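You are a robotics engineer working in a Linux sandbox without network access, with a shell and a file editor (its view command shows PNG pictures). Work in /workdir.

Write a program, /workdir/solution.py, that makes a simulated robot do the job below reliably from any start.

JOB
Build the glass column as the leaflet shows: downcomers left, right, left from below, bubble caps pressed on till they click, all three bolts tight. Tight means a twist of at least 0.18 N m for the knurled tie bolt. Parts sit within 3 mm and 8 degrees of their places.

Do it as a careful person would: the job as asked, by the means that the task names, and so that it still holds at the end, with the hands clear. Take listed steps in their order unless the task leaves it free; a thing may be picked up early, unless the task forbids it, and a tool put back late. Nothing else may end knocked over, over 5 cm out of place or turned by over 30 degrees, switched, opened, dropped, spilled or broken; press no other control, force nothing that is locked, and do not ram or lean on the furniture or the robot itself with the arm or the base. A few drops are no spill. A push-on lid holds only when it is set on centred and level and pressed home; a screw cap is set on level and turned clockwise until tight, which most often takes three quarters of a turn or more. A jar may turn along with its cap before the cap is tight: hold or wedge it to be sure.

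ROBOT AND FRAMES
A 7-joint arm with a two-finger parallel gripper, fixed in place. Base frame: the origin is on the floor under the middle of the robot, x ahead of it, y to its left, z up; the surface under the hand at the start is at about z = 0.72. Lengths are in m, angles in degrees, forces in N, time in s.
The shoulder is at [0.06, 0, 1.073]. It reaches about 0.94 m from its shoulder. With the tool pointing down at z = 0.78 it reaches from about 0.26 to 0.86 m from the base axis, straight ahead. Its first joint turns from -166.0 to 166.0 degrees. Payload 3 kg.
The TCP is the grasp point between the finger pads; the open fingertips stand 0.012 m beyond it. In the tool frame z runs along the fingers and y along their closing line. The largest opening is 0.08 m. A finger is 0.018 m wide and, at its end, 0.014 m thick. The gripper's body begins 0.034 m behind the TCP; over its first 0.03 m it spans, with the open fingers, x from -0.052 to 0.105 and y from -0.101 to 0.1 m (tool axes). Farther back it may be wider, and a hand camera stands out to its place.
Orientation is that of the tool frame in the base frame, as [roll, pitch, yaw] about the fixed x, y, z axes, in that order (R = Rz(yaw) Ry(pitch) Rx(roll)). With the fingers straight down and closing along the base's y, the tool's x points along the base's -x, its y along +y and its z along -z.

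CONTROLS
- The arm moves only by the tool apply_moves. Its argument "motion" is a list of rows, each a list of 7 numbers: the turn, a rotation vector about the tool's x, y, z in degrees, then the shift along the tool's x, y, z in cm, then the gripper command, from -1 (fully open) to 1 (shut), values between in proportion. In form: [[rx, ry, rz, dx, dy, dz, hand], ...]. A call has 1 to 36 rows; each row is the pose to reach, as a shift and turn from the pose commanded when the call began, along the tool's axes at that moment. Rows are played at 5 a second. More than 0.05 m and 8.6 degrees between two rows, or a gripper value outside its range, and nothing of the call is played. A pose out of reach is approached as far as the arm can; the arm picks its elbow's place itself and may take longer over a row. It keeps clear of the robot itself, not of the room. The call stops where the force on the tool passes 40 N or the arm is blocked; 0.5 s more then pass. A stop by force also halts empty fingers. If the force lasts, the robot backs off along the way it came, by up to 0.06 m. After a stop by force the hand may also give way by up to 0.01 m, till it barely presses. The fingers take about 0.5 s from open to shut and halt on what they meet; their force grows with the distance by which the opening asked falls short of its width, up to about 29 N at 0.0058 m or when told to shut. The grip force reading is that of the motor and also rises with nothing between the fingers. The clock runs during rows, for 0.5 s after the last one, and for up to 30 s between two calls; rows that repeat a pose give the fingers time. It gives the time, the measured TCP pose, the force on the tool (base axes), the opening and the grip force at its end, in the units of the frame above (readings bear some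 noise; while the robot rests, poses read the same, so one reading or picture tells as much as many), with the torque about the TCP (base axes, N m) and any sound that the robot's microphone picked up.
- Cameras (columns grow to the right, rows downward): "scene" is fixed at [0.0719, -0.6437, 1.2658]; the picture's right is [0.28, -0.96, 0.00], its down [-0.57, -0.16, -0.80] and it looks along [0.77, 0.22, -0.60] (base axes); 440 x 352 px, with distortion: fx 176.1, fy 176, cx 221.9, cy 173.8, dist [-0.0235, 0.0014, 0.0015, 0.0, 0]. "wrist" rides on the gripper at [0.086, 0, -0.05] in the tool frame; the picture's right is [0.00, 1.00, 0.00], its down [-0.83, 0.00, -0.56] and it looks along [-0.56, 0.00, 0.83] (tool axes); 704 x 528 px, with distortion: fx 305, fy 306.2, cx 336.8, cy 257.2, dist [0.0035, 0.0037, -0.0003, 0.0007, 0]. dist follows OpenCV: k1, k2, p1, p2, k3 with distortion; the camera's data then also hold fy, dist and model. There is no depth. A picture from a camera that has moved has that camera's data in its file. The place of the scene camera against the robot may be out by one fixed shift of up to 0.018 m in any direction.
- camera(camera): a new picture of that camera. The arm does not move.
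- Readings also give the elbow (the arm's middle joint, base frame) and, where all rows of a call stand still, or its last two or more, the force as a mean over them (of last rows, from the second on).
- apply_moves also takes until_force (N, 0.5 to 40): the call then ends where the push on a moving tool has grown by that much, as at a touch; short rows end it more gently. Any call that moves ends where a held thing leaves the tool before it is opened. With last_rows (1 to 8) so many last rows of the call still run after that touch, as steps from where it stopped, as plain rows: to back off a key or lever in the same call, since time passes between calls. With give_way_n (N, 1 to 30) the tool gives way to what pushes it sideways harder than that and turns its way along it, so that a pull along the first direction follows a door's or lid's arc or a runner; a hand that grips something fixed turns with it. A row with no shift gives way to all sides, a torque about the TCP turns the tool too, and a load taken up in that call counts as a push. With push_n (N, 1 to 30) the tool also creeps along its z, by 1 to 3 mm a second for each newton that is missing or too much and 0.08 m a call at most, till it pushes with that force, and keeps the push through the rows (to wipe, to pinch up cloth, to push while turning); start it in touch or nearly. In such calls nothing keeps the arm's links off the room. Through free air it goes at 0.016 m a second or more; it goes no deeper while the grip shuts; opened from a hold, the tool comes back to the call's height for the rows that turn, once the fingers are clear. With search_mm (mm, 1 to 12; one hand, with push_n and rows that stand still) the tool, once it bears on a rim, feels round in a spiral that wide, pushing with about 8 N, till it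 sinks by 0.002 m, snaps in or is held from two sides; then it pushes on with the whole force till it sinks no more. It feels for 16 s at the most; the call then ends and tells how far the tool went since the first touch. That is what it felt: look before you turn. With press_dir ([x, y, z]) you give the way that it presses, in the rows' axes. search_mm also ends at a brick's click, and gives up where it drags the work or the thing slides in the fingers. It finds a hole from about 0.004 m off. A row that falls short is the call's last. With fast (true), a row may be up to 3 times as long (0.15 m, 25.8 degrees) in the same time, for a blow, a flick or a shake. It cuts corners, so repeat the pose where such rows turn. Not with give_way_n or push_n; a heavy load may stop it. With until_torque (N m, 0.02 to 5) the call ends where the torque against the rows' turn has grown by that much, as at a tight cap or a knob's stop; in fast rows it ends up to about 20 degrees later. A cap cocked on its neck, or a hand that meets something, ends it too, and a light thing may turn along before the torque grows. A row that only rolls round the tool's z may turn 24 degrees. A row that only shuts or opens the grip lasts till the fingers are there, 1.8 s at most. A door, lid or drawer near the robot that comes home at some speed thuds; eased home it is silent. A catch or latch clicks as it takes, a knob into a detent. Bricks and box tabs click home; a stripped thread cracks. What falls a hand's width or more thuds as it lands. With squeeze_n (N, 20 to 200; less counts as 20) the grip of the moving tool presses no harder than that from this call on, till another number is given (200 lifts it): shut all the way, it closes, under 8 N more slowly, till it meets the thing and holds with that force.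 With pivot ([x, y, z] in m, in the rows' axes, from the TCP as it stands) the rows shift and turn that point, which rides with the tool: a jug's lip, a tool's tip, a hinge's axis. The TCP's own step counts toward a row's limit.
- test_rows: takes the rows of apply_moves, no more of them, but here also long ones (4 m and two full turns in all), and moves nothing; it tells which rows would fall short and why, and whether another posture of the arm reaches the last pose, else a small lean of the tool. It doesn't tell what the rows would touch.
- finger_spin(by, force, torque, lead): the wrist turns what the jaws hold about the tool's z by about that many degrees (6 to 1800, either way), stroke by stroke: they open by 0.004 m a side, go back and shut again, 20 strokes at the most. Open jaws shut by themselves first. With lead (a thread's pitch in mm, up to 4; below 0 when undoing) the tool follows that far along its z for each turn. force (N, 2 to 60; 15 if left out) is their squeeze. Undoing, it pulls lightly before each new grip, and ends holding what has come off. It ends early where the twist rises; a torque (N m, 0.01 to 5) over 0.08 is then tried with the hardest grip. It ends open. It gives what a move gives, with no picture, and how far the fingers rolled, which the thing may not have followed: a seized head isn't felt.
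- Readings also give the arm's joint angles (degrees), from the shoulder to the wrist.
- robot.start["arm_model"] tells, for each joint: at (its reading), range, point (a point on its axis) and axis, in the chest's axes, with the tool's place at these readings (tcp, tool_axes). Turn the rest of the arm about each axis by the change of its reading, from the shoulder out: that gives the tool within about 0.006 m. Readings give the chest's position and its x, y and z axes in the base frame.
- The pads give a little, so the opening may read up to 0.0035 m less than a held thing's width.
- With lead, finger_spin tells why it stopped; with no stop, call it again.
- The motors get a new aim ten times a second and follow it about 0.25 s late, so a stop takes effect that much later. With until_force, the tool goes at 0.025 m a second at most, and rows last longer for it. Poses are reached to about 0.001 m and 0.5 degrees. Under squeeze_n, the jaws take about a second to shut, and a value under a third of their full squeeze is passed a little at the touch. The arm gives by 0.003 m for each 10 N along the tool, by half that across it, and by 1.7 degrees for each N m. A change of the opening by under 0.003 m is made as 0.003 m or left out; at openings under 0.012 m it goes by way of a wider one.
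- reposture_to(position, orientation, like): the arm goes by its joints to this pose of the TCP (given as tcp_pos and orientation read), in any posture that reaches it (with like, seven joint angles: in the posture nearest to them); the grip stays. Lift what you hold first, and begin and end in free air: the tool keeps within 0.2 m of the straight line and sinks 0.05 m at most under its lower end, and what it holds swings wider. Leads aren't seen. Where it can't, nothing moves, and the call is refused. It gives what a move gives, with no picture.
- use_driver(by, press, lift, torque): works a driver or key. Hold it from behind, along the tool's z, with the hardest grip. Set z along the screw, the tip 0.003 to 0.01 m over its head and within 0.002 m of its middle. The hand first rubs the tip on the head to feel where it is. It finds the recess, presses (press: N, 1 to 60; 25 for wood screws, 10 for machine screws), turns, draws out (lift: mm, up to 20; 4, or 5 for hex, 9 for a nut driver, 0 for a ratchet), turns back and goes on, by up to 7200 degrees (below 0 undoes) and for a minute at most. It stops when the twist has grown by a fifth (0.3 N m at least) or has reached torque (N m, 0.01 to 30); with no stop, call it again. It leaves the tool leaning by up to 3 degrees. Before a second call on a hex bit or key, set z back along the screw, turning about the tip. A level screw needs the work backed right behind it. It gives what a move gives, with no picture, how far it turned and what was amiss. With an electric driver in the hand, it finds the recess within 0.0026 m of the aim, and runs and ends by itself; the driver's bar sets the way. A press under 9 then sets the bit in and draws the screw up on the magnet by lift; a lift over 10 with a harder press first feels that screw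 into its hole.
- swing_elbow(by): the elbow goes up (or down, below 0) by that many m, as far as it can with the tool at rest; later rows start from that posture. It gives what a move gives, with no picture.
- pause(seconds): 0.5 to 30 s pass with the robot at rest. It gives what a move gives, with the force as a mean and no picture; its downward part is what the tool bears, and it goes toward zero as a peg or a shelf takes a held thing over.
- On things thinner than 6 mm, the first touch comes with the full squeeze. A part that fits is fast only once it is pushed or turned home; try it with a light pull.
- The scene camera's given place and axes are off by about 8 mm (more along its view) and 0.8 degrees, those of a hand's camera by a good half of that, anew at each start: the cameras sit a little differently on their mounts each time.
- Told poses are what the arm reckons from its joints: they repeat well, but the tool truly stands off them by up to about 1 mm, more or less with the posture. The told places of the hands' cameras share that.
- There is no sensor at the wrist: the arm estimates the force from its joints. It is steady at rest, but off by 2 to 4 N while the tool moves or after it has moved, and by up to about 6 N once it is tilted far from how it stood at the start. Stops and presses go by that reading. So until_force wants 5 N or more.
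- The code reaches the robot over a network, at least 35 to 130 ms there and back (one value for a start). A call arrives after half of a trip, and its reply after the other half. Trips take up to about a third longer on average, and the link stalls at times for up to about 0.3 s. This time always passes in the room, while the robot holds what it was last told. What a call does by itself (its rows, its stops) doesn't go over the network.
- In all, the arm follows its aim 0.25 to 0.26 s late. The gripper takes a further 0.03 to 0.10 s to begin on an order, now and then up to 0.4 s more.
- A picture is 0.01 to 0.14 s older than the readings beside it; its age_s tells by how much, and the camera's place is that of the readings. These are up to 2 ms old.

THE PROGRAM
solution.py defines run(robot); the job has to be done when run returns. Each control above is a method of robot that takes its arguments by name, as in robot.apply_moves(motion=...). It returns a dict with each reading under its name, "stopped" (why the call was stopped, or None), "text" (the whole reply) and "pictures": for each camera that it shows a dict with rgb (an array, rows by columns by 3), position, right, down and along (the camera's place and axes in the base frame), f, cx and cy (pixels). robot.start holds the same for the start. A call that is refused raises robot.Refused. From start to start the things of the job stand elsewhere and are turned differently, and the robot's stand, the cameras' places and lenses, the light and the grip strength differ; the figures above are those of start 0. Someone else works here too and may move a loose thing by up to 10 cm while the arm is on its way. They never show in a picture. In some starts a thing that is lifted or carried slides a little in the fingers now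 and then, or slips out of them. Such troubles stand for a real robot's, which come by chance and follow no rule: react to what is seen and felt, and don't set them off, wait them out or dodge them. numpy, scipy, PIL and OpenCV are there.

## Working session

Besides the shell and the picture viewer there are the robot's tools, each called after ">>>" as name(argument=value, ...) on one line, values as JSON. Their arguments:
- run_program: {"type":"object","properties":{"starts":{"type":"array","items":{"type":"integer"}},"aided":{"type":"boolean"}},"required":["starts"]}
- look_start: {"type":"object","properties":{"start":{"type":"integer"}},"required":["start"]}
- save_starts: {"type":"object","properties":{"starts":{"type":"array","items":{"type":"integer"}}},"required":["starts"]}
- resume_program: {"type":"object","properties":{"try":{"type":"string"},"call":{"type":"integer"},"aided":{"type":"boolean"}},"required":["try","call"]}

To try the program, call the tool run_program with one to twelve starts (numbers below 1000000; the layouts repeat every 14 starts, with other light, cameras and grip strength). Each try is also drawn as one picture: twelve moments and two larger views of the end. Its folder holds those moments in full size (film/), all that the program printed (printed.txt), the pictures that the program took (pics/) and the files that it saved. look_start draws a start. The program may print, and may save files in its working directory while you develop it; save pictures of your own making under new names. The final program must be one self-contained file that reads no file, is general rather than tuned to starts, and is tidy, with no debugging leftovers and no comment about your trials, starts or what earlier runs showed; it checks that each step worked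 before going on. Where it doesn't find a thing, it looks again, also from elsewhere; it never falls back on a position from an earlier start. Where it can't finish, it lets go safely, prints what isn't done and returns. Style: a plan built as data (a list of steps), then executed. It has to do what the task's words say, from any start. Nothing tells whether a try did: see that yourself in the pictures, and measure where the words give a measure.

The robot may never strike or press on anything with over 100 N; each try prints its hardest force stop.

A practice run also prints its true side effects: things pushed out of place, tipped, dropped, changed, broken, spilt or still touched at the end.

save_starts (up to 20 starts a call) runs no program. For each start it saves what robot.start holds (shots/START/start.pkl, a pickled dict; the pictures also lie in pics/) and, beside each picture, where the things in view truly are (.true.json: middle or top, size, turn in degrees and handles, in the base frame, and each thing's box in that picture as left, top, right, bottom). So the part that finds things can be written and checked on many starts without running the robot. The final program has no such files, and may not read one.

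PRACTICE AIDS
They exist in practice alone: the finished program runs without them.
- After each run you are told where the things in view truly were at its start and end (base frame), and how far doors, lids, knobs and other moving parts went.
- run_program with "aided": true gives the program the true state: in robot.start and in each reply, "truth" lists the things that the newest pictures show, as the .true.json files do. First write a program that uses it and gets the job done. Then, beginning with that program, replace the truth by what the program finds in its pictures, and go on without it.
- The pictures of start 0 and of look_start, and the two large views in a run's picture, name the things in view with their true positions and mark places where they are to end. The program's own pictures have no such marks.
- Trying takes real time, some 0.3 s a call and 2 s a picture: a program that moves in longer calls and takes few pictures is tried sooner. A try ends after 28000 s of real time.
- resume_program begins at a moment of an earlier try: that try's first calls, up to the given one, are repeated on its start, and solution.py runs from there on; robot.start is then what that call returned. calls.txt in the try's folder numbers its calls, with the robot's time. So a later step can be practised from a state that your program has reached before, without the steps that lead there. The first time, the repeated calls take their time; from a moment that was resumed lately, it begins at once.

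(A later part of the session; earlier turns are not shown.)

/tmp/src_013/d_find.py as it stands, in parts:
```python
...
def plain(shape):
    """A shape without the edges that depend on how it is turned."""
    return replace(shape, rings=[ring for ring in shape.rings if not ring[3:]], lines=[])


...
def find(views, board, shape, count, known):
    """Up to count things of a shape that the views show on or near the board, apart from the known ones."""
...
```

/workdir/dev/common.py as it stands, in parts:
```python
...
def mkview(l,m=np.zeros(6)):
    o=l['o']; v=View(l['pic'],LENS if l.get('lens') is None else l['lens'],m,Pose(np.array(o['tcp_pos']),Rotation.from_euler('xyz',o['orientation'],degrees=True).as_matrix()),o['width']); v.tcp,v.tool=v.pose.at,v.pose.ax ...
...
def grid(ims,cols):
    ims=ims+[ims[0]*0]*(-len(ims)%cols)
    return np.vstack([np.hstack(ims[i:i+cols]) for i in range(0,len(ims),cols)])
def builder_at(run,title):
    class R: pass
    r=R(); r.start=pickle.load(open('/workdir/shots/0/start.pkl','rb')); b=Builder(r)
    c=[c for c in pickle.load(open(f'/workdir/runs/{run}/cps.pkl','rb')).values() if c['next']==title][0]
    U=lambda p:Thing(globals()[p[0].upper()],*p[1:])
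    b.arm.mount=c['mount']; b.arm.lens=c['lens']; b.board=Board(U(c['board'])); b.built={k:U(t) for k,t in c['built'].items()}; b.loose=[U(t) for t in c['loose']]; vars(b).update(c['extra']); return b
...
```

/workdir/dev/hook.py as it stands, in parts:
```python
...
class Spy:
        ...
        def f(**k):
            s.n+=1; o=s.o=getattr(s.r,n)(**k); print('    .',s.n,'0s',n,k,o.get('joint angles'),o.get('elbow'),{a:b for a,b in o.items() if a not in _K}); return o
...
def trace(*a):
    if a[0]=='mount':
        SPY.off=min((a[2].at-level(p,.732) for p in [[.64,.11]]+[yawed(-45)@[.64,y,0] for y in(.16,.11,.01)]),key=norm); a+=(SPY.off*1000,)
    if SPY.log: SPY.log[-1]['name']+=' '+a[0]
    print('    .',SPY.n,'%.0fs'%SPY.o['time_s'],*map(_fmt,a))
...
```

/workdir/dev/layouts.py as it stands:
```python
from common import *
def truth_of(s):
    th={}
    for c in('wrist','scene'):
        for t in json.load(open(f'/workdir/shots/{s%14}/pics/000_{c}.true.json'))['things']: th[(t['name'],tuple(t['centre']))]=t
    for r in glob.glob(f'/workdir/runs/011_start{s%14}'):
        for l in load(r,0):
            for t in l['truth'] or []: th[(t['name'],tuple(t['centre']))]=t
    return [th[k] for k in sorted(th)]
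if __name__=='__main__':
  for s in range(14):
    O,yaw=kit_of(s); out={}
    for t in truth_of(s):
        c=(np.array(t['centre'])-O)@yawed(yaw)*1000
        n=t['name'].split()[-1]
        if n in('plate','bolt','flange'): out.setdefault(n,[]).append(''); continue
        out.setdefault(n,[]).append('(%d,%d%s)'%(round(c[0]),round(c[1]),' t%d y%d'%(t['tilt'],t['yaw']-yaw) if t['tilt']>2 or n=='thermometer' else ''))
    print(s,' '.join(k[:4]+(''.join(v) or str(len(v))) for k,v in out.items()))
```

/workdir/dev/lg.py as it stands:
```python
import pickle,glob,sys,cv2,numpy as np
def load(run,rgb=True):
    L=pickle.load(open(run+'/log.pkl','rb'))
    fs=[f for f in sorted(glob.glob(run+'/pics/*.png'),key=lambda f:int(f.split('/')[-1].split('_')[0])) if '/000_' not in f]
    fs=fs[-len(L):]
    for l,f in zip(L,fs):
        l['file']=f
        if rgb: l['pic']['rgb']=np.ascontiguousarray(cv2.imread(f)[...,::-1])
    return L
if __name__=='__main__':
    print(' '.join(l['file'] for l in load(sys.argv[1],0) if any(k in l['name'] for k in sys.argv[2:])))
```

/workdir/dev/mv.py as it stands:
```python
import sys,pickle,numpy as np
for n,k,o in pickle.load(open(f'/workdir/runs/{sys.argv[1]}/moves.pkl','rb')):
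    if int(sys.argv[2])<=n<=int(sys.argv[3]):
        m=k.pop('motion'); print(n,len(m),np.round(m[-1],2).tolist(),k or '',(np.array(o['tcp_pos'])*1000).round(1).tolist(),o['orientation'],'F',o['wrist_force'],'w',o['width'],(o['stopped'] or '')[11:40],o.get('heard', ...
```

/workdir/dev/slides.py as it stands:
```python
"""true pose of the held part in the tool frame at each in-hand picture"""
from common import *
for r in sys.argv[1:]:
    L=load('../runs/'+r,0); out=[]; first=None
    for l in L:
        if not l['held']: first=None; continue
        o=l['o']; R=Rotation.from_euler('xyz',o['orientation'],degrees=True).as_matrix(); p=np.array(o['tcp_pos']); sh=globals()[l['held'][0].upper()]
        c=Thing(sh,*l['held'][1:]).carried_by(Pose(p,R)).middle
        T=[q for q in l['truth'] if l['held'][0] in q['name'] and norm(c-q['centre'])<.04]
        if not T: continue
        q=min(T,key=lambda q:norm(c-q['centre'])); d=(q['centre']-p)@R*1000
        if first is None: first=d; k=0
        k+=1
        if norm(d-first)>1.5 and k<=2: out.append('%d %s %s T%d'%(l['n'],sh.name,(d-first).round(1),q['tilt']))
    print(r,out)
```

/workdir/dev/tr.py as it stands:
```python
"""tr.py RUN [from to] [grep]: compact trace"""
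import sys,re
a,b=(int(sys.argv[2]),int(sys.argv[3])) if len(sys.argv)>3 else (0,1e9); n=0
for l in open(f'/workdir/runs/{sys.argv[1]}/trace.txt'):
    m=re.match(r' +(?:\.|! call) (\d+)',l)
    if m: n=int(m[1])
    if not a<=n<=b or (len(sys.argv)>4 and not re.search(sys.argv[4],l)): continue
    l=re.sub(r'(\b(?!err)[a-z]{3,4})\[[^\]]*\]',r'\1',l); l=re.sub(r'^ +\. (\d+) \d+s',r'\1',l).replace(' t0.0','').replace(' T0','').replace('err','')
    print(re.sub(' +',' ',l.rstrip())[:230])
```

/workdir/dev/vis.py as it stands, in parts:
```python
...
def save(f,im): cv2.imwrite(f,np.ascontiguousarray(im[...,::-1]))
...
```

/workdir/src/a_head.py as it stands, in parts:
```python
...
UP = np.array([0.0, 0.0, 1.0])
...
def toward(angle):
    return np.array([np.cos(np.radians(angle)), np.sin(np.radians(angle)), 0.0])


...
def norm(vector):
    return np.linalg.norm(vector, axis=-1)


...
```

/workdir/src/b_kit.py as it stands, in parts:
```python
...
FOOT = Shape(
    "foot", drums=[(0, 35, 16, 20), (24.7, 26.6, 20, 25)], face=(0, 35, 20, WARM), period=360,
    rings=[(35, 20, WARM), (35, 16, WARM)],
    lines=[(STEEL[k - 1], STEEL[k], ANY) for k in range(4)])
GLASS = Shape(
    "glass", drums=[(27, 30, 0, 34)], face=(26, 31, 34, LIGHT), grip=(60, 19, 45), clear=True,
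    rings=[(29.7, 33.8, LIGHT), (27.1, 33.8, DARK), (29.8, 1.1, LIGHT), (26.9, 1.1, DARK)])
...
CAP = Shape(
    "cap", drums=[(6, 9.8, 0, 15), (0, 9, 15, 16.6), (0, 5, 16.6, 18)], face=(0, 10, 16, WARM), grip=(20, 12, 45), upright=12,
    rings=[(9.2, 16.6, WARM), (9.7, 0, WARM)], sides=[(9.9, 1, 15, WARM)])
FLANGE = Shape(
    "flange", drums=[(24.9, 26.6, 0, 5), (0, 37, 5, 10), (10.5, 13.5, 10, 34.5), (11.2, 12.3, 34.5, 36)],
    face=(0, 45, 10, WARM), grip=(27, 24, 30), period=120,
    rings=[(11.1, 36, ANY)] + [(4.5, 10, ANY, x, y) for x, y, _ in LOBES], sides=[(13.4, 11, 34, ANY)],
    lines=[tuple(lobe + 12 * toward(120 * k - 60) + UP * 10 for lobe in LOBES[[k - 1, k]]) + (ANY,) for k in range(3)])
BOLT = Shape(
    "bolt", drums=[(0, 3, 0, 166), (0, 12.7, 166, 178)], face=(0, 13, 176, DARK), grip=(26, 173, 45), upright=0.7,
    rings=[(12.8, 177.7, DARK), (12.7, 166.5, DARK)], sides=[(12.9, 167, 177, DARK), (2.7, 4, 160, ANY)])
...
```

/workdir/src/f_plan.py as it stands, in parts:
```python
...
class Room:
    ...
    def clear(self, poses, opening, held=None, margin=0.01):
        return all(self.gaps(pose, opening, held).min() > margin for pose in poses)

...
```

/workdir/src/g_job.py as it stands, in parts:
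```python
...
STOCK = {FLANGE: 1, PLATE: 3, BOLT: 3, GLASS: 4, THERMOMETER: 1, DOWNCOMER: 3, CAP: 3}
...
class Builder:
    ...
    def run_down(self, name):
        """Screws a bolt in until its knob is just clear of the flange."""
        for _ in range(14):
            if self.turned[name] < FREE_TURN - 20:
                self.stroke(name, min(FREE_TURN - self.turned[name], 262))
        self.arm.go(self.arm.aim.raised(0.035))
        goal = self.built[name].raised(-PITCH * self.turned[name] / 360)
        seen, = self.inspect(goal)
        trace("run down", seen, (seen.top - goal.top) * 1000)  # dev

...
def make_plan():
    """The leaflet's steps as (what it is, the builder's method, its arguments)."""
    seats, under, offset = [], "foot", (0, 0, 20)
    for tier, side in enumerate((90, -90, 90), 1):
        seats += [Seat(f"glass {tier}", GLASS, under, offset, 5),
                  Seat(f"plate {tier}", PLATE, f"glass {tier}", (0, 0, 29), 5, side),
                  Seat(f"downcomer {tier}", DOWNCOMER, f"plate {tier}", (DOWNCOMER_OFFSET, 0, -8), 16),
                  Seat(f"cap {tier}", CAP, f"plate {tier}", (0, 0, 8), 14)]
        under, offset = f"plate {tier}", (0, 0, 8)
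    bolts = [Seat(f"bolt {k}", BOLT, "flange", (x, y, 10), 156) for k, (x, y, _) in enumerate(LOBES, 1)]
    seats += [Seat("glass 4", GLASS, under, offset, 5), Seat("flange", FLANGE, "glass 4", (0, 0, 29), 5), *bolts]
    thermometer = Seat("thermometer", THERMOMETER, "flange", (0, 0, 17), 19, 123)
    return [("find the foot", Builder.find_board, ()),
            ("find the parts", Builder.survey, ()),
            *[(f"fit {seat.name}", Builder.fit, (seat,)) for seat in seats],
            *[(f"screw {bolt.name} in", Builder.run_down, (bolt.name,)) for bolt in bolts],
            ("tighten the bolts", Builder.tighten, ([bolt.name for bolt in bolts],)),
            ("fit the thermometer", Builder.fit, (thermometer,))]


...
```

View /tmp/o.png

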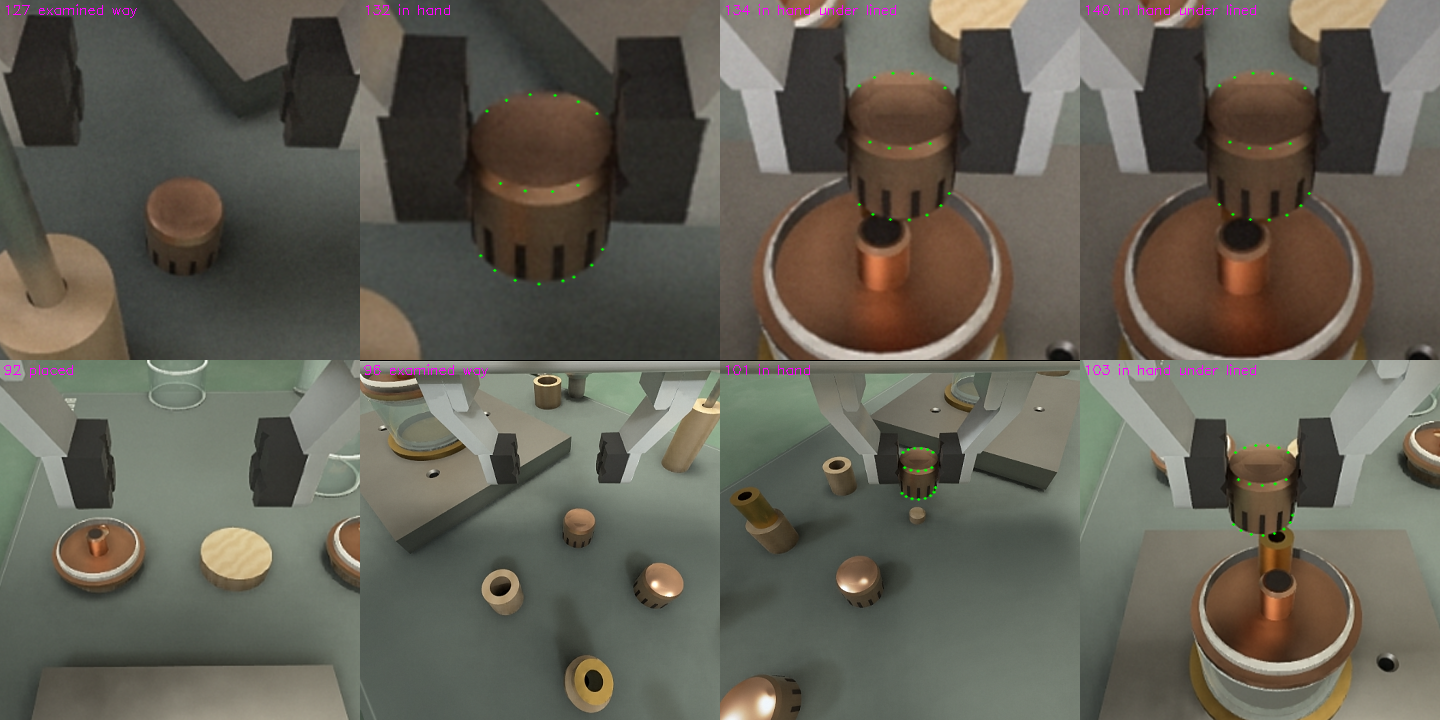

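```bash
cd /workdir/dev; python mv.py 019_start37 90 96 j; echo; python mv.py 019_start29 123 133 j; echo; python mv.py 019_start34 89 94 j; python - <<E
from common import *
for r,n in ((37,93),(34,92)):
  for m,k,o in pickle.load(open(f'/workdir/runs/019_start{r}/moves.pkl','rb')):
    if m==n: print(np.round(k['motion'],1)[:,:6])
for r in (37,34,29):
  b=builder_at(f'019_start{r}','fit cap 1')
  print(r,[(t.shape.name[:4],(t.top*1000).round().tolist(),round(t.score,2)) for t in b.loose if t.shape in (BOLT,CAP)])
E
```

```text
91 3 [0.0, 0.0, 0.0, -7.0, -0.0, -1.99, 0.0]  [522.6, -382.3, 862.9] [-179.9, 0.1, -135.0] F [-0.4, 0.0, -1.6] w 0.0403   [-85.9, 37.6, 48.6, 114.3, -39.4, 45.9, -59.2] [0.139, -0.231, 1.29]
93 10 [-0.71, 1.12, 45.01, 18.88, -6.45, 5.64, 0.0]  [435.0, -562.0, 807.0] [-179.6, -1.1, -179.8] F [-2.5, 1.9, -0.3] w 0.0403   [-83.6, 48.6, 31.9, 94.7, -34.5, 47.1, -36.3] [0.135, -0.2769, 1.2291]
95 3 [-0.19, 0.02, 0.06, 6.96, 0.01, 2.16, 0.0]  [364.6, -562.2, 787.1] [179.6, -1.2, 179.8] F [0.1, 0.6, 0.4] w 0.0403   [-91.0, 46.2, 31.8, 103.0, -36.0, 42.3, -39.0] [0.0979, -0.2769, 1.241]

124 12 [4.19, 6.74, -59.64, 17.4, -4.57, 5.57, 0.0]  [687.4, 22.8, 806.9] [-179.7, -7.5, -30.1] F [0.4, -0.3, 1.9] w 0.0398   [6.4, 34.5, -4.0, 114.1, -3.7, 25.1, -143.5] [0.3059, 0.0219, 1.2872]
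126 3 [-0.02, 0.03, -0.02, 6.67, 0.01, 2.89, 0.0]  [747.2, -12.6, 787.5] [-179.7, -7.4, -30.1] F [-0.2, 0.2, 2.7] w 0.0398   [1.7, 44.5, -2.6, 98.8, -3.2, 30.2, -147.3] [0.34, 0.0049, 1.2412]
128 4 [-0.24, -2.54, -0.04, -0.04, -0.05, 0.56, 0.25]  [748.2, -11.6, 781.7] [179.9, -5.1, -30.0] F [1.1, 0.0, 0.5] w 0.0296   [0.8, 45.8, -1.6, 96.4, -2.6, 33.4, -148.1] [0.344, 0.002, 1.234]
129 8 [0.0, 0.0, 0.0, -0.26, -0.0, 2.99, 0.25] {'until_force': 8} [748.2, -11.8, 751.3] [179.9, -5.1, -30.0] F [0.4, -1.7, 1.8] w 0.0296   [0.6, 49.6, -1.4, 94.8, -2.9, 31.2, -147.8] [0.3539, 0.0009, 1.2152]
130 2 [0.0, 0.0, 0.0, 0.0, 0.0, 0.0, 1.0]  [748.2, -11.8, 751.2] [179.9, -5.1, -30.0] F [0.4, -1.7, 1.8] w 0.0187   [0.6, 49.6, -1.4, 94.8, -2.9, 31.2, -147.8] [0.3539, 0.0009, 1.2152]
131 4 [0.0, 0.0, 0.0, 0.22, 0.0, -2.49, 1.0]  [748.5, -11.5, 776.9] [179.9, -5.1, -30.0] F [0.0, 0.2, -0.7] w 0.0187   [1.4, 46.5, -2.3, 96.1, -1.7, 33.1, -148.7] [0.346, 0.004, 1.2308]
133 12 [-5.2, -0.04, 59.61, -14.74, -5.15, -7.47, 1.0]  [641.4, 109.0, 837.5] [180.0, -5.0, -89.9] F [1.4, -0.7, 0.9] w 0.0187   [26.3, 28.8, -15.0, 117.4, 3.8, 35.9, -80.1] [0.2679, 0.079, 1.312]

90 3 [0.0, 0.0, 0.0, -7.0, 0.0, -2.0, 0.0]  [521.9, -382.9, 861.8] [180.0, 0.0, -135.0] F [0.4, 0.8, -0.4] w 0.0397   [-59.2, 27.4, 19.9, 116.1, -14.4, 38.9, -75.1] [0.1938, -0.1701, 1.318]
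92 19 [1.09, 1.12, 90.03, 21.21, -14.4, 5.72, 0.0]  [484.1, -633.0, 887.9] [-176.8, 1.2, 133.9] F [-0.5, -0.1, 0.0] w 0.0397 row 18: the force on the tool  [-55.1, 49.8, -0.7, 70.4, -2.8, 58.2, -8.0] [0.228, -0.242, 1.2139]
93 6 [-1.83, 1.2, -1.15, 0.71, -0.41, 8.36, 0.0]  [477.1, -638.6, 875.7] [-178.0, 0.5, 136.2] F [1.4, -0.3, 1.3] w 0.0397 row 5: the force on the tool   [-56.5, 51.5, 0.0, 69.1, -2.2, 58.6, -11.5] [0.2249, -0.2489, 1.205]
94 5 [-0.61, 0.58, 1.18, 0.52, 0.28, 7.11, 0.0]  [478.7, -641.1, 874.9] [-177.0, 0.8, 135.3] F [-0.2, 0.1, 3.2] w 0.0397 row 5: the force on the tool   [-55.7, 52.0, -0.9, 68.3, -2.4, 58.3, -10.2] [0.2281, -0.248, 1.2021]
[[-0.1  0.2  7.5  3.1 -1.1 -0. ]
 [-0.1  0.4 15.   6.3 -2.2 -0. ]
 [-0.2  0.6 22.5  9.4 -3.2 -0. ]
 [-0.4  0.8 30.  12.6 -4.3 -0. ]
 [-0.5  1.  37.5 15.7 -5.4 -0. ]
 [-0.7  1.1 45.  18.9 -6.5 -0. ]
 [-0.7  1.1 45.  18.9 -6.5 -0. ]
 [-0.7  1.1 45.  18.9 -6.5  2.8]
 [-0.7  1.1 45.  18.9 -6.5  5.6]
 [-0.7  1.1 45.  18.9 -6.5  5.6]]
[[  0.    0.    0.   -0.    0.   -3. ]
 [  0.    0.    0.   -0.    0.   -3. ]
 [  0.1   0.    7.5   1.8  -1.2  -3. ]
 [  0.2   0.   15.    3.5  -2.4  -3. ]
 [  0.4   0.1  22.5   5.3  -3.6  -3. ]
 [  0.5   0.1  30.    7.1  -4.8  -3. ]
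 [  0.6   0.2  37.5   8.8  -6.   -3. ]
 [  0.7   0.3  45.   10.6  -7.2  -3. ]
 [  0.8   0.4  52.5  12.4  -8.4  -3. ]
 [  0.8   0.5  60.   14.1  -9.6  -3. ]
 [  0.9   0.6  67.5  15.9 -10.8  -3. ]
 [  1.    0.8  75.   17.7 -12.   -3. ]
 [  1.    0.9  82.5  19.4 -13.2  -3. ]
 [  1.1   1.1  90.   21.2 -14.4  -3. ]
 [  1.1   1.1  90.   21.2 -14.4  -3. ]
 [  1.1   1.1  90.   21.2 -14.4  -0.1]
 [  1.1   1.1  90.   21.2 -14.4   2.8]
 [  1.1   1.1  90.   21.2 -14.4   5.7]
 [  1.1   1.1  90.   21.2 -14.4   5.7]]
37 [('bolt', [700.0, -301.0, 920.0], 0.86), ('bolt', [319.0, -770.0, 910.0], 0.79), ('bolt', [379.0, -711.0, 910.0], 0.76), ('cap', [326.0, -601.0, 750.0], 0.72), ('cap', [365.0, -562.0, 750.0], 0.68), ('cap', [287.0, -640.0, 749.0], 0.6)]
34 [('bolt', [770.0, -301.0, 923.0], 0.84), ('bolt', [317.0, -771.0, 910.0], 0.79), ('bolt', [378.0, -711.0, 910.0], 0.74), ('cap', [424.0, -586.0, 749.0], 0.73), ('cap', [325.0, -601.0, 749.0], 0.65), ('cap', [282.0, -622.0, 749.0], 0.58)]
29 [('bolt', [769.0, -222.0, 912.0], 0.8), ('bolt', [697.0, 402.0, 921.0], 0.78), ('bolt', [770.0, -137.0, 912.0], 0.74), ('cap', [748.0, -12.0, 751.0], 0.71), ('cap', [641.0, -95.0, 751.0], 0.61), ('cap', [737.0, -178.0, 753.0], 0.59)]
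```

View /workdir/runs/019_start34/film.png

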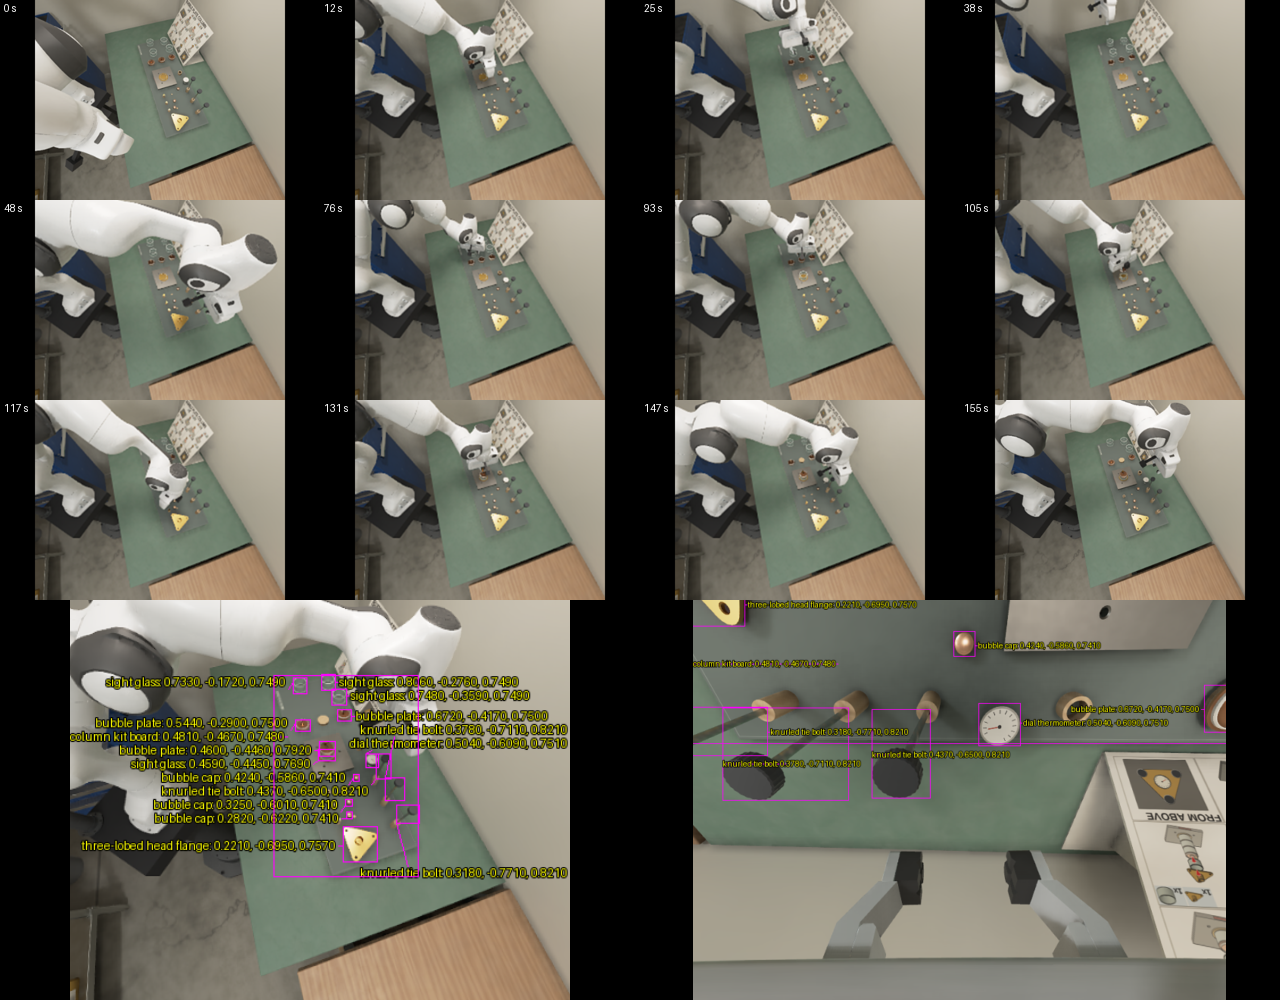

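```bash
cd /workdir/dev; cat t_find.py lg.py; nproc; free -g | head -2; python tr.py 019_start35 0 9999 'survey|^  [a-z]' | cut -c1-200; grep -h survey ../runs/019_start35/trace.txt | sed -E 's/\[[^]]*\]//g; s/ (err|T[0-9]+|y[-0-9/]+)//g'
```

```text
from common import *
import common, time
from layouts import truth_of
C=pickle.load(open('cal.pkl','rb')); common.DEBUG=D=[]
for s in map(int,sys.argv[1:]):
    r=f'../runs/011_start{s}'; O,yaw=kit_of(s); m,fa,fy=C[s]
    V=[mkview(l,m) for l in load(r) if l['name']=='survey']; foot=Thing(FOOT,fa,yawed(fy)); B=Board(foot); known=[replace(foot,shape=plain(FOOT))]; T=truth_of(s); t0=time.time(); out=[]
    for sh,n in ((FLANGE,1),(PLATE,3),(GLASS,4),(THERMOMETER,1),(DOWNCOMER,3),(CAP,3)):
        D.clear(); F=find(V,B,sh,n,known); known+=F
        def err(f): return min(norm(np.array(t['centre'])+fa-O-f.middle-(sh is FLANGE)*toward(yaw)*.013) for t in T if sh.name in t['name'])*1000
        out.append(sh.name[:3]+' '+' '.join('%d/%.0f/t%d'%(f.score*100,err(f),f.tilt)+('/y%d'%wrap(f.yaw-yaw,sh.period) if sh.period else '') for f in F)+('' if len(F)==n else ' MISSING')+' x%d'%max([0]+[d.score*100 for d in D if err(d)>6]))
    print(s,' | '.join(out),'%.0fs'%(time.time()-t0),flush=True)
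import pickle,glob,sys,cv2,numpy as np
def load(run,rgb=True):
    L=pickle.load(open(run+'/log.pkl','rb'))
    fs=[f for f in sorted(glob.glob(run+'/pics/*.png'),key=lambda f:int(f.split('/')[-1].split('_')[0])) if '/000_' not in f]
    fs=fs[-len(L):]
    for l,f in zip(L,fs):
        l['file']=f
        if rgb: l['pic']['rgb']=np.ascontiguousarray(cv2.imread(f)[...,::-1])
    return L
if __name__=='__main__':
    print(' '.join(l['file'] for l in load(sys.argv[1],0) if any(k in l['name'] for k in sys.argv[2:])))
2
               total        used        free      shared  buff/cache   available
Mem:               3           0           3           0           0           3
35 survey 17 flan s75 t0.5 [-0.5,0.1,1.7] y-0/-90; plat s57 t3.1 [0.1,-0.5,0.8] y-92/-90; plat s54 t2.9 [0.4,-0.0,2.2] y-89/90; bolt s90 t5.8 [-66.2,436.9,8.0] y0/-90; bolt s65 t0.3 [-19.0,500.3,8.3] 
236 survey 7 flan s79 t0.6 [-0.3,0.3,1.9] y-0/-90; bolt s66 t0.2 [-18.0,499.2,8.2] y-0/-90; bolt s64 t3.0 [2.2,-88.8,0.6] y0/-90; bolt s62 t0.8 [0.5,-1.7,0.4] y-0/-90; glas s78 t0.1 [0.6,-1.9,1.5]; th
 no plate is to be seen
258 survey 7 flan s78 t0.5 [-0.6,0.1,2.0] y-0/-90; bolt s72 t1.4 [-2.6,-86.4,0.2] y-0/-90; bolt s69 t1.7 [-2.0,-1.9,0.3] y-0/-90; bolt s65 t0.3 [-17.8,498.6,8.5] y-0/-90; glas s75 t0.2 [0.5,-2.0,1.3];
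 no plate is to be seen
280 survey 9 flan s78 t0.6 [-0.3,0.4,1.6] y-0/-90; plat s52 t2.9 [0.3,-0.9,-0.0] y89/90; bolt s65 t0.5 [-18.2,500.2,8.1] y-0/-90; bolt s62 t3.5 [3.0,-88.9,0.3] y0/-90; bolt s57 t2.3 [3.2,-0.6,0.2] y-0
 the bolt is no longer where it was
425 survey 2 bolt s68 t1.7 [0.7,-172.8,0.6] y0/-90; bolt s53 t3.2 [-2.3,2.9,0.3] y0/-90;
753 survey 0
 no thermometer is to be seen
775 survey 1 ther s49 t3.9 [-0.6,-2.5,4.0] T6 y-152/-4;
    . 35 44s survey 17 flan s75 t0.5; plat s57 t3.1; plat s54 t2.9; bolt s90 t5.8; bolt s65 t0.3; bolt s64 t2.6; glas s82 t0.3; glas s80 t0.1; glas s78 t0.3; glas s78 t0.2; ther s61 t4.7; down s81 t1.2; down s79 t1.8; down s76 t2.8; cap s57 t2.3; cap s53 t7.2; cap s47 t3.6;
    . 236 346s survey 7 flan s79 t0.6; bolt s66 t0.2; bolt s64 t3.0; bolt s62 t0.8; glas s78 t0.1; ther s62 t3.4; down s78 t2.4;
    . 258 399s survey 7 flan s78 t0.5; bolt s72 t1.4; bolt s69 t1.7; bolt s65 t0.3; glas s75 t0.2; ther s63 t2.6; down s79 t1.6;
    . 280 454s survey 9 flan s78 t0.6; plat s52 t2.9; bolt s65 t0.5; bolt s62 t3.5; bolt s57 t2.3; glas s79 t0.2; ther s66 t5.0; down s79 t1.5; cap s47 t11.8;
    . 425 668s survey 2 bolt s68 t1.7; bolt s53 t3.2;
    . 753 1202s survey 0
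    . 775 1248s survey 1 ther s49 t3.9;
```

```bash
cd /workdir/dev; cat layouts.py | head -20; cat > t_sv.py <<'E'
"""t_sv.py RUN... : offline survey (first one of each run)"""
from common import *
import common, time
def survey_views(r,k=0):
    L=load('../runs/'+r,0); i=[i for i,l in enumerate(L) if 'survey' in l['name']][k]; S=L[i-9:i+1]
    for l in S: l['pic']['rgb']=np.ascontiguousarray(cv2.imread(l['file'])[...,::-1])
    T={}
    for l in L[max(i-9,0):i+1]:
        for t in l['truth']: T[(t['name'],tuple(np.round(t['centre'],2)))]=t
    return [mkview(l,l['mount']) for l in S],list(T.values()),S[-1]['off']
if __name__=='__main__':
  for r in sys.argv[1:]:
    V,T,off=survey_views(r); b=builder_at(r,'find the parts'); B=b.board; foot=B.frame; known=[replace(foot,shape=plain(FOOT))]; t0=time.time(); out=[]
    T+=[dict(name='bolt',centre=h.at-off+UP*.089) for h in B.holders_of[BOLT]]
    D=[]; s0=common.standing_at; t0_=common.tilted_at
    def s1(*a,**k): D.append(s0(*a,**k)); return D[-1]
    def t1(*a,**k): D.append(t0_(*a,**k)); return D[-1]
    common.standing_at,common.tilted_at=s1,t1
    for sh,n in STOCK.items():
        D.clear(); F=common.find(V,B,sh,n,known); known+=F
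        def err(f): return min(norm(np.array(t['centre'])+off-f.middle-(sh is FLANGE)*toward(foot.yaw)*.013) for t in T if sh.name in t['name'])*1000
        out.append(sh.name[:3]+' '+' '.join('%d'%(f.score*100)+('/%.0f'%err(f) if err(f)>3.5 else '') for f in F)+('' if len(F)==n else ' MISS')+' x%d'%max([0]+[d.score*100 for d in D if err(d)>8]))
    common.standing_at,common.tilted_at=s0,t0_
    print(r[-3:],' | '.join(out),'%.0fs'%(time.time()-t0),flush=True)
E
(python t_sv.py 019_start{28,29,30,31,32,33} > /tmp/a.txt & python t_sv.py 019_start{34,35,36,37,38,39} > /tmp/b.txt; wait; cat /tmp/a.txt /tmp/b.txt); python - <<E
from t_sv import *
V,T,off=survey_views('019_start35')
save('/tmp/o.png',grid([V[k].picture['rgb'] for k in (2,4,6,9)],2))
E
```

```text
from common import *
def truth_of(s):
    th={}
    for c in('wrist','scene'):
        for t in json.load(open(f'/workdir/shots/{s%14}/pics/000_{c}.true.json'))['things']: th[(t['name'],tuple(t['centre']))]=t
    for r in glob.glob(f'/workdir/runs/011_start{s%14}'):
        for l in load(r,0):
            for t in l['truth'] or []: th[(t['name'],tuple(t['centre']))]=t
    return [th[k] for k in sorted(th)]
if __name__=='__main__':
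  for s in range(14):
    O,yaw=kit_of(s); out={}
    for t in truth_of(s):
        c=(np.array(t['centre'])-O)@yawed(yaw)*1000
        n=t['name'].split()[-1]
        if n in('plate','bolt','flange'): out.setdefault(n,[]).append(''); continue
        out.setdefault(n,[]).append('(%d,%d%s)'%(round(c[0]),round(c[1]),' t%d y%d'%(t['tilt'],t['yaw']-yaw) if t['tilt']>2 or n=='thermometer' else ''))
    print(s,' '.join(k[:4]+(''.join(v) or str(len(v))) for k,v in out.items()))
t28 fla 87 x33 | pla 70 68 62 x8 | bol 73 67 62/5 x30 | gla 94 94 91 90 x24 | the 84 x42 | dow 91 90 88 x60 | cap 62 61 51 x31 21s
t29 fla 94 x42 | pla 73 70 64 x17 | bol 79 78/461 75 x78 | gla 94 93 92 91 x15 | the 65 x24 | dow 97 92 90 x53 | cap 70 60 58 x36 16s
t30 fla 93 x19 | pla 70 69 49/5 x12 | bol 79 75 72 x47 | gla 94 93 93 93 x19 | the 70 x24 | dow 97 92 90 x44 | cap 73 67 61 x40 15s
t31 fla 94 x18 | pla 82 73 65 x7 | bol 81 79 75 x47 | gla 95 94 91 91 x19 | the 66 x20 | dow 98 96 93 x54 | cap 67 65 63 x35 16s
t32 fla 87 x21 | pla 70 60 52/4 x13 | bol 80/4 78/5 75 x25 | gla 90 88 87 85 x15 | the 56 x29 | dow 92 92 88 x52 | cap 65 60 51 x33 20s
t33 fla 95 x26 | pla 75 68 60 x10 | bol 80 75 75 x50 | gla 95 94 91 88 x18 | the 56 x24 | dow 97 94 92 x62 | cap 70 70 54 x55 16s
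t34 fla 96 x24 | pla 71 70 66 x15 | bol 83/481 79 74 x83 | gla 94 94 94 91 x19 | the 65 x25 | dow 97 94 92 x41 | cap 72 64 58 x33 15s
t35 fla 75 x17 | pla 57 54 MISS x12 | bol 90/442 65/501 64 x90 | gla 82 80 78 78 x12 | the 61 x30 | dow 81 79 76 x38 | cap 57 53 47 x27 24s
t36 fla 88 x20 | pla 66 64 59 x9 | bol 78 75 75 x40 | gla 93 92 87 86 x19 | the 67 x29 | dow 94 92 90 x45 | cap 63 56 53 x34 15s
t37 fla 97 x18 | pla 78 71 66 x17 | bol 86/436 78 75 x86 | gla 95 94 91 91 x25 | the 71 x31 | dow 93 92 85 x56 | cap 72 68 60 x35 20s
t38 fla 96 x41 | pla 69 67 63 x16 | bol 80 77 73 x50 | gla 95 91 91 84 x22 | the 72 x30 | dow 94 93 92 x60 | cap 70 70 67 x34 18s
t39 fla 90 x17 | pla 70 69 59 x14 | bol 80 80 74 x74 | gla 92 92 90 81 x17 | the 74 x35 | dow 96 95 90 x45 | cap 71 64 64 x42 17s
```

View /tmp/o.png

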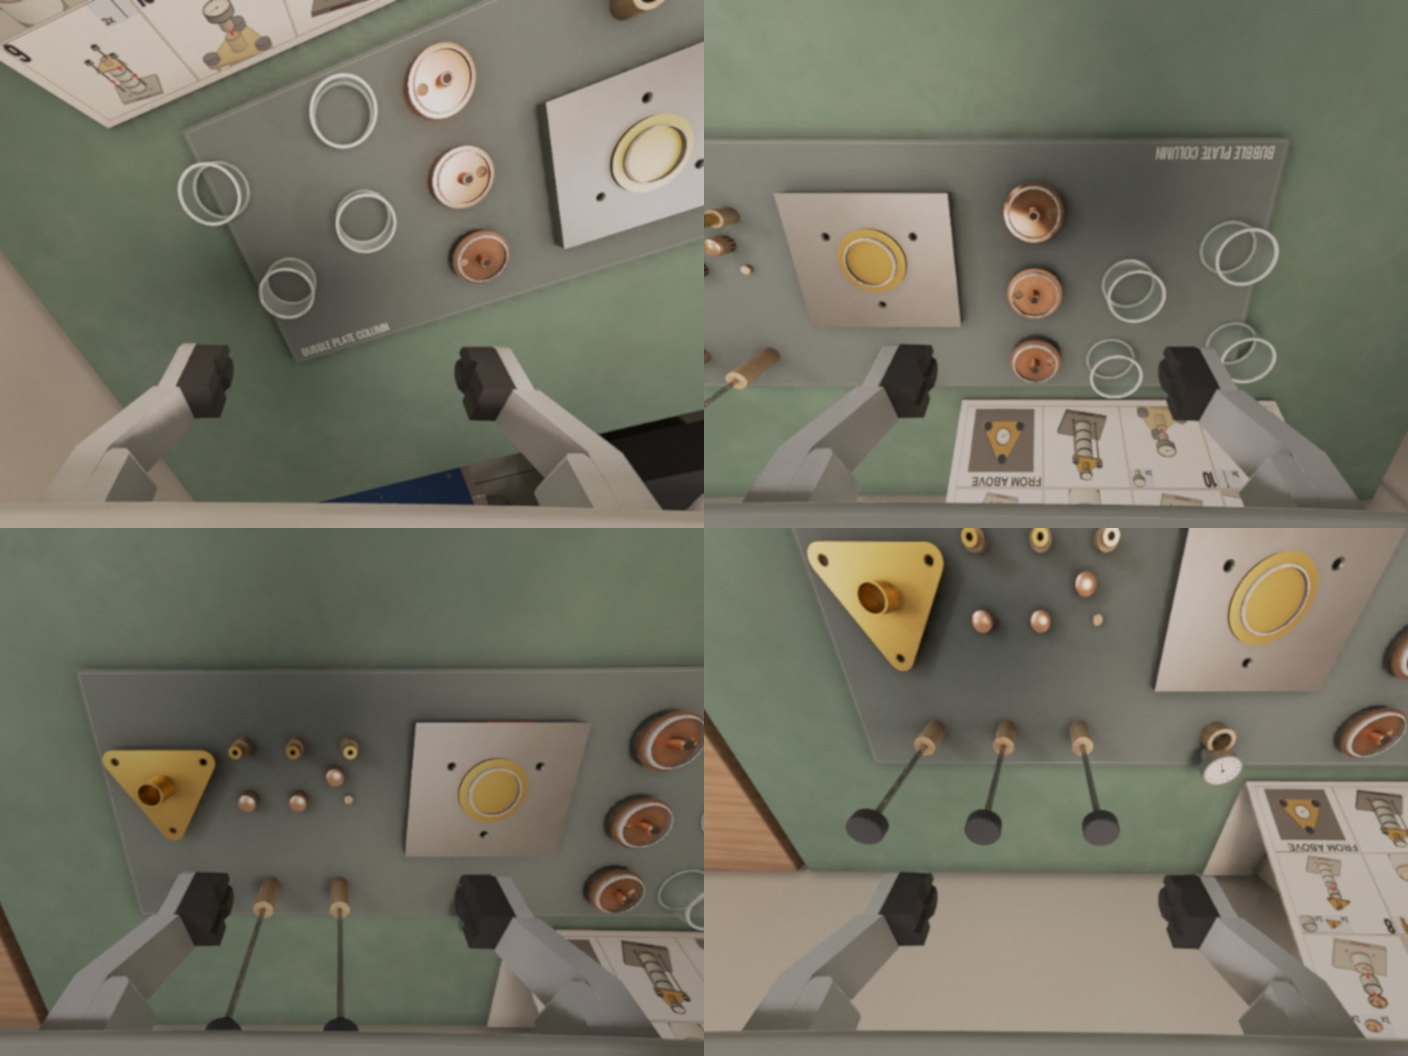

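```bash
cd /workdir/dev; python tr.py 019_start39 280 400 | cut -c1-170 | head -20; python - <<E
from common import *
for r in (39,31,38,28):
  b=builder_at(f'019_start{r}','fit glass 4'); M=pickle.load(open(f'/workdir/runs/019_start{r}/moves.pkl','rb'))
  print(M[0][2]['chest position'],[(t.shape.name[:4],(t.at*1000).round().tolist(),round(t.tilt)) for t in b.loose if t.shape in (GLASS,)])
E
for r in 31 38 28; do grep -A3 'fit glass 4' ../runs/019_start$r/trace.txt | grep way; done; python slides.py 019_start{28,30,31,32,33,35,36,38,39}
```

```text
281 lined up [-0.29 0.55 4.94]
282 lowered [-0.19 0.75 -1.16] [1.1 0.3 0.2]
287 placed down s78 [-0.5,-0.1,-0.4]; [-0.34 1. -0.34] 0.00
fit cap 3
291 examined cap s79 [0.4,0.0,-0.5];
291 way 4.54 h30 l0 h89 l-0
296 in hand cap s76 t0.1 [0.7,0.3,-0.1]; cap s43 t0.1 [0.8,0.3,-0.9];
298 in hand cap s63 t0.3 [0.3,0.3,-0.4]; cap s30 t0.3 [0.3,0.3,-1.4];
298 under foot s71;
299 lined up [0.46 0.07 5.56]
300 lowered [1. 0.21 0.56] [-1.2 -0.8 3.4]
305 touched [ 0.3 -0.19 1.39] [-0.9 0. 3. ] snap
306 pressed [0.5 0.01 1.29] [-1.1 -1. 9.9] snap
307 pressed [ 0.4 -0.09 1.19] [-1.1 0.4 13.4] snap
308 pressed [ 0.5 -0.09 1.19] [-1.8 0.3 15.3] snap
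fit glass 4
 the hand can't get at the glass
fit glass 4
332 survey 6 flan s91 t0.3 [-0.0,0.4,0.5] y-0/-90; bolt s82 t1.8 [-2.9,-0.7,0.2] y-0/-90; bolt s78 t2.0 [-2.2,-1.5,0.2] y-0/-90; bolt s73 t1.8 [-3.2,491.9,10.0] y-0/-90; 
 the hand can't get at the glass
[-0.0001, -0.0, 1.0731] [('glas', [781.0, 511.0, 732.0], 0)]
[-0.0002, -0.0, 1.0732] [('glas', [790.0, 496.0, 733.0], 0)]
[0.0001, 0.0001, 1.0729] [('glas', [788.0, 501.0, 733.0], 0)]
[-0.0, -0.0, 1.0731] [('glas', [933.0, -147.0, 731.0], 0)]
    . 285 399s way 6.36 h-150 l-40 h90 l-40
    . 273 384s way 6.53 h-150 l-40 h90 l-40
    . 283 423s way 6.49 h165 l-40 h44 l-40
019_start28 ['67 plate [0.9 0.4 1.5] T0', '310 flange [-0.1  0.7  5. ] T0', '329 bolt [ 0.9 -0.2  1.4] T0', '647 thermometer [ 1.5  0.  -0.5] T1']
019_start30 ['68 plate [-0.2  0.   3.7] T0']
019_start31 ['66 plate [-2.  -1.3  1. ] T0', '148 plate [-1.8 -1.9 -0.2] T0', '292 glass [ 1.7 -0.4  0.6] T0']
019_start32 []
019_start33 []
019_start35 ['146 plate [ 1.4 -0.5  0.2] T0']
019_start36 []
019_start38 ['221 plate [-0.6 -0.4  5.6] T1']
019_start39 ['66 plate [-1.6  0.2  0.2] T0']
```

```bash
cd /workdir/dev; cat > st.py <<'E'
"""st.py PREFIX: statistics of the traces"""
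import sys,glob,re,numpy as np
from collections import defaultdict
np.set_printoptions(suppress=True,precision=1,linewidth=200)
S=defaultdict(list)
num=lambda s:list(map(float,re.findall(r'-?\d+\.?\d*(?:e-?\d+)?',s)))
for f in sorted(sum([glob.glob(f'/workdir/runs/{p}*/trace.txt') for p in sys.argv[1].split(',')],[])):
    step=''
    for l in open(f):
        if not l.startswith(' '): step=l.strip(); kind=re.sub(r'fit |the | \d','',step); continue
        m=re.match(r' +\. \d+ \d+s ([a-z ]+?) (.*)',l)
        if not m: continue
        r=m[1]+' '+m[2]; sc=re.findall(r' s(\d+)',r); br=re.findall(r'(?<![a-z])\[([^\]]*)\]',r)
        if r.startswith('under'): S['under '+(step[4:] if kind in('glass','plate') else kind)].append([int(sc[0])])
        if r.startswith('examined'): S['examined '+kind].append([int(sc[0])])
        if r.startswith('in hand'): S['in hand '+kind].append([max(map(int,sc))])
        if r.startswith('placed'): S['placed '+kind].append([int(sc[0])]+num(br[0]))
        if r.startswith('lowered'): S['lowered '+kind].append(num(br[0]))
        if r.startswith('touched'): S['touched '+str('snap' in r)].append(num(br[0])[2:]+num(br[1])[2:])
        if r.startswith('pressed'): S['pressed '+str('snap' in r)].append(num(br[0])[2:]+num(br[1])[2:])
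        if r.startswith('run down'): S['run down'].append([int(sc[0])]+num(br[0]))
        if r.startswith('flange'): S['flange'].append([int(sc[0]),float(re.search(r' t([\d.]+)',r)[1])])
for k in sorted(S):
    if len(sys.argv)<3 or re.search(sys.argv[2],k):
        a=np.array(S[k]); print(k,len(a),'min',a.min(0),'med',np.median(a,0),'max',a.max(0))
E
python st.py 019; for r in 28 30 31 32 33 35 36 38; do awk '/^tighten/,/^fit the/' ../runs/019_start$r/trace.txt | grep stroke | awk '{s[$6]=s[$6] " " int($7-2000) substr($8,1,1)} END{for(k in s) printf "%s |", s[k]; print ""}'; done
```

```text
examined bolt 26 min [4] med [80.5] max [88]
examined cap 39 min [55] med [75.] max [82]
examined downcomer 30 min [83] med [96.] max [100]
examined flange 8 min [85] med [88.] max [91]
examined glass 39 min [9] med [90.] max [95]
examined plate 31 min [67] med [76.] max [80]
examined thermometer 9 min [69] med [92.] max [96]
flange 8 min [58.  0.] med [60.5  0. ] max [69.  0.]
in hand bolt 48 min [51] med [64.5] max [81]
in hand cap 93 min [18] med [62.] max [79]
in hand downcomer 60 min [65] med [96.] max [100]
in hand flange 16 min [77] med [91.] max [93]
in hand glass 76 min [44] med [68.] max [86]
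in hand plate 60 min [60] med [82.] max [89]
in hand thermometer 18 min [62] med [91.] max [99]
lowered bolt 24 min [-1.1 -0.7 -0.9] med [-0.3  0.  -0.3] max [0.5 1.5 0. ]
lowered cap 60 min [-0.4 -0.8 -0.7] med [ 0.2 -0.1  1.4] max [ 1.   0.6 15.7]
lowered downcomer 30 min [-0.5 -0.7 -1.2] med [ 0.2 -0.1 -0.1] max [0.9 0.8 0.7]
lowered flange 8 min [-0.  -0.5 -0.5] med [ 0.6 -0.2  0.1] max [0.8 0.2 0.6]
lowered glass 38 min [-0.3 -1.1 -0.7] med [ 0.2 -0.   0.1] max [0.9 0.8 0.5]
lowered plate 30 min [-0.4 -1.2 -1. ] med [ 0.2  0.  -0.3] max [0.7 0.8 0.9]
lowered thermometer 9 min [-0.3 -0.6 -1.3] med [ 0.1  0.1 -0.7] max [0.6 0.3 0.7]
placed bolt 24 min [67.  -0.6 -0.8 -1.1] med [78.   0.  -0.1 -0.5] max [84.   1.5  0.7 -0.1]
placed downcomer 30 min [76.  -0.7 -1.3 -0.6] med [88.   0.1 -0.1 -0. ] max [97.   0.8  1.   1. ]
placed flange 8 min [85.   0.  -0.7 -0.6] med [87.   0.4 -0.2 -0.3] max [92.   1.2  0.3  0.1]
placed glass 38 min [59.  -0.7 -1.3 -0.3] med [77.   0.1 -0.2  0.3] max [97.   1.2  0.5  1.2]
placed plate 30 min [61.  -0.6 -1.1 -1.2] med [72.5  0.3 -0.2 -0.3] max [81.   0.7  0.9  0.2]
placed thermometer 9 min [68.  -0.1 -1.5 -1. ] med [89.   0.3 -0.  -0.4] max [95.   2.   0.2  0.2]
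pressed False 43 min [-0.1  6.1] med [ 1.1 12.4] max [ 1.7 17.3]
pressed True 57 min [-1.1  5. ] med [ 0.9 12.7] max [ 1.9 18.6]
run down 24 min [60.  -1.3 -1.  -5.1] med [71.5  0.1  0.1 -3. ] max [80.   0.9  1.1  0.9]
touched False 12 min [0.3 3.3] med [1.4 4.8] max [1.8 8.1]
touched True 15 min [0.4 1.5] med [1.4 5.8] max [2. 8.]
under bolt 24 min [31] med [43.5] max [79]
under cap 60 min [3] med [73.] max [83]
under downcomer 30 min [69] med [75.5] max [81]
under flange 8 min [60] med [68.5] max [72]
under glass 1 12 min [61] med [77.] max [93]
under glass 2 9 min [60] med [75.] max [81]
under glass 3 9 min [67] med [74.] max [80]
under glass 4 8 min [51] med [55.5] max [79]
under plate 1 12 min [73] med [76.] max [82]
under plate 2 9 min [80] med [83.] max [87]
under plate 3 9 min [75] med [79.] max [83]
under thermometer 9 min [38] med [61.] max [66]
 125F 159T 167T 180T 183T | 117T 132T 147T 149T 150T | 112T 126T 138T 159T 183T |
 124F 142T 152T 153T 153T | 125F 138T 139T 149T 158T | 125F 146T 147T 160T 163T |
 125F 169F 171T 181T 191T 203T | 124F 153T 156T 157T 160T 186T | 99T 126T 139T 143T 151T 165T |
 124F 145T 153T 153T 153T 154T | 125F 134T 136T 137T 139T 141T | 124F 169F 181T 204T 205T 207T |
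 125F 170F 172T 183T 195T 207T | 125F 137T 157T 158T 181T 208T | 125F 143T 148T 158T 171T 216F |
 125F 164T 167T 180T 192T | 124F 126T 144T 145T 145T | 99T 128T 156T 163T 182T |
 125F 140T 152T 158T 160T | 124F 139T 150T 193T 206T | 124F 147T 151T 162T 177T |
 125F 137T 149T 149T 149T | 125F 131T 133T 133T 134T | 125F 135T 148T 169T 188T |
```

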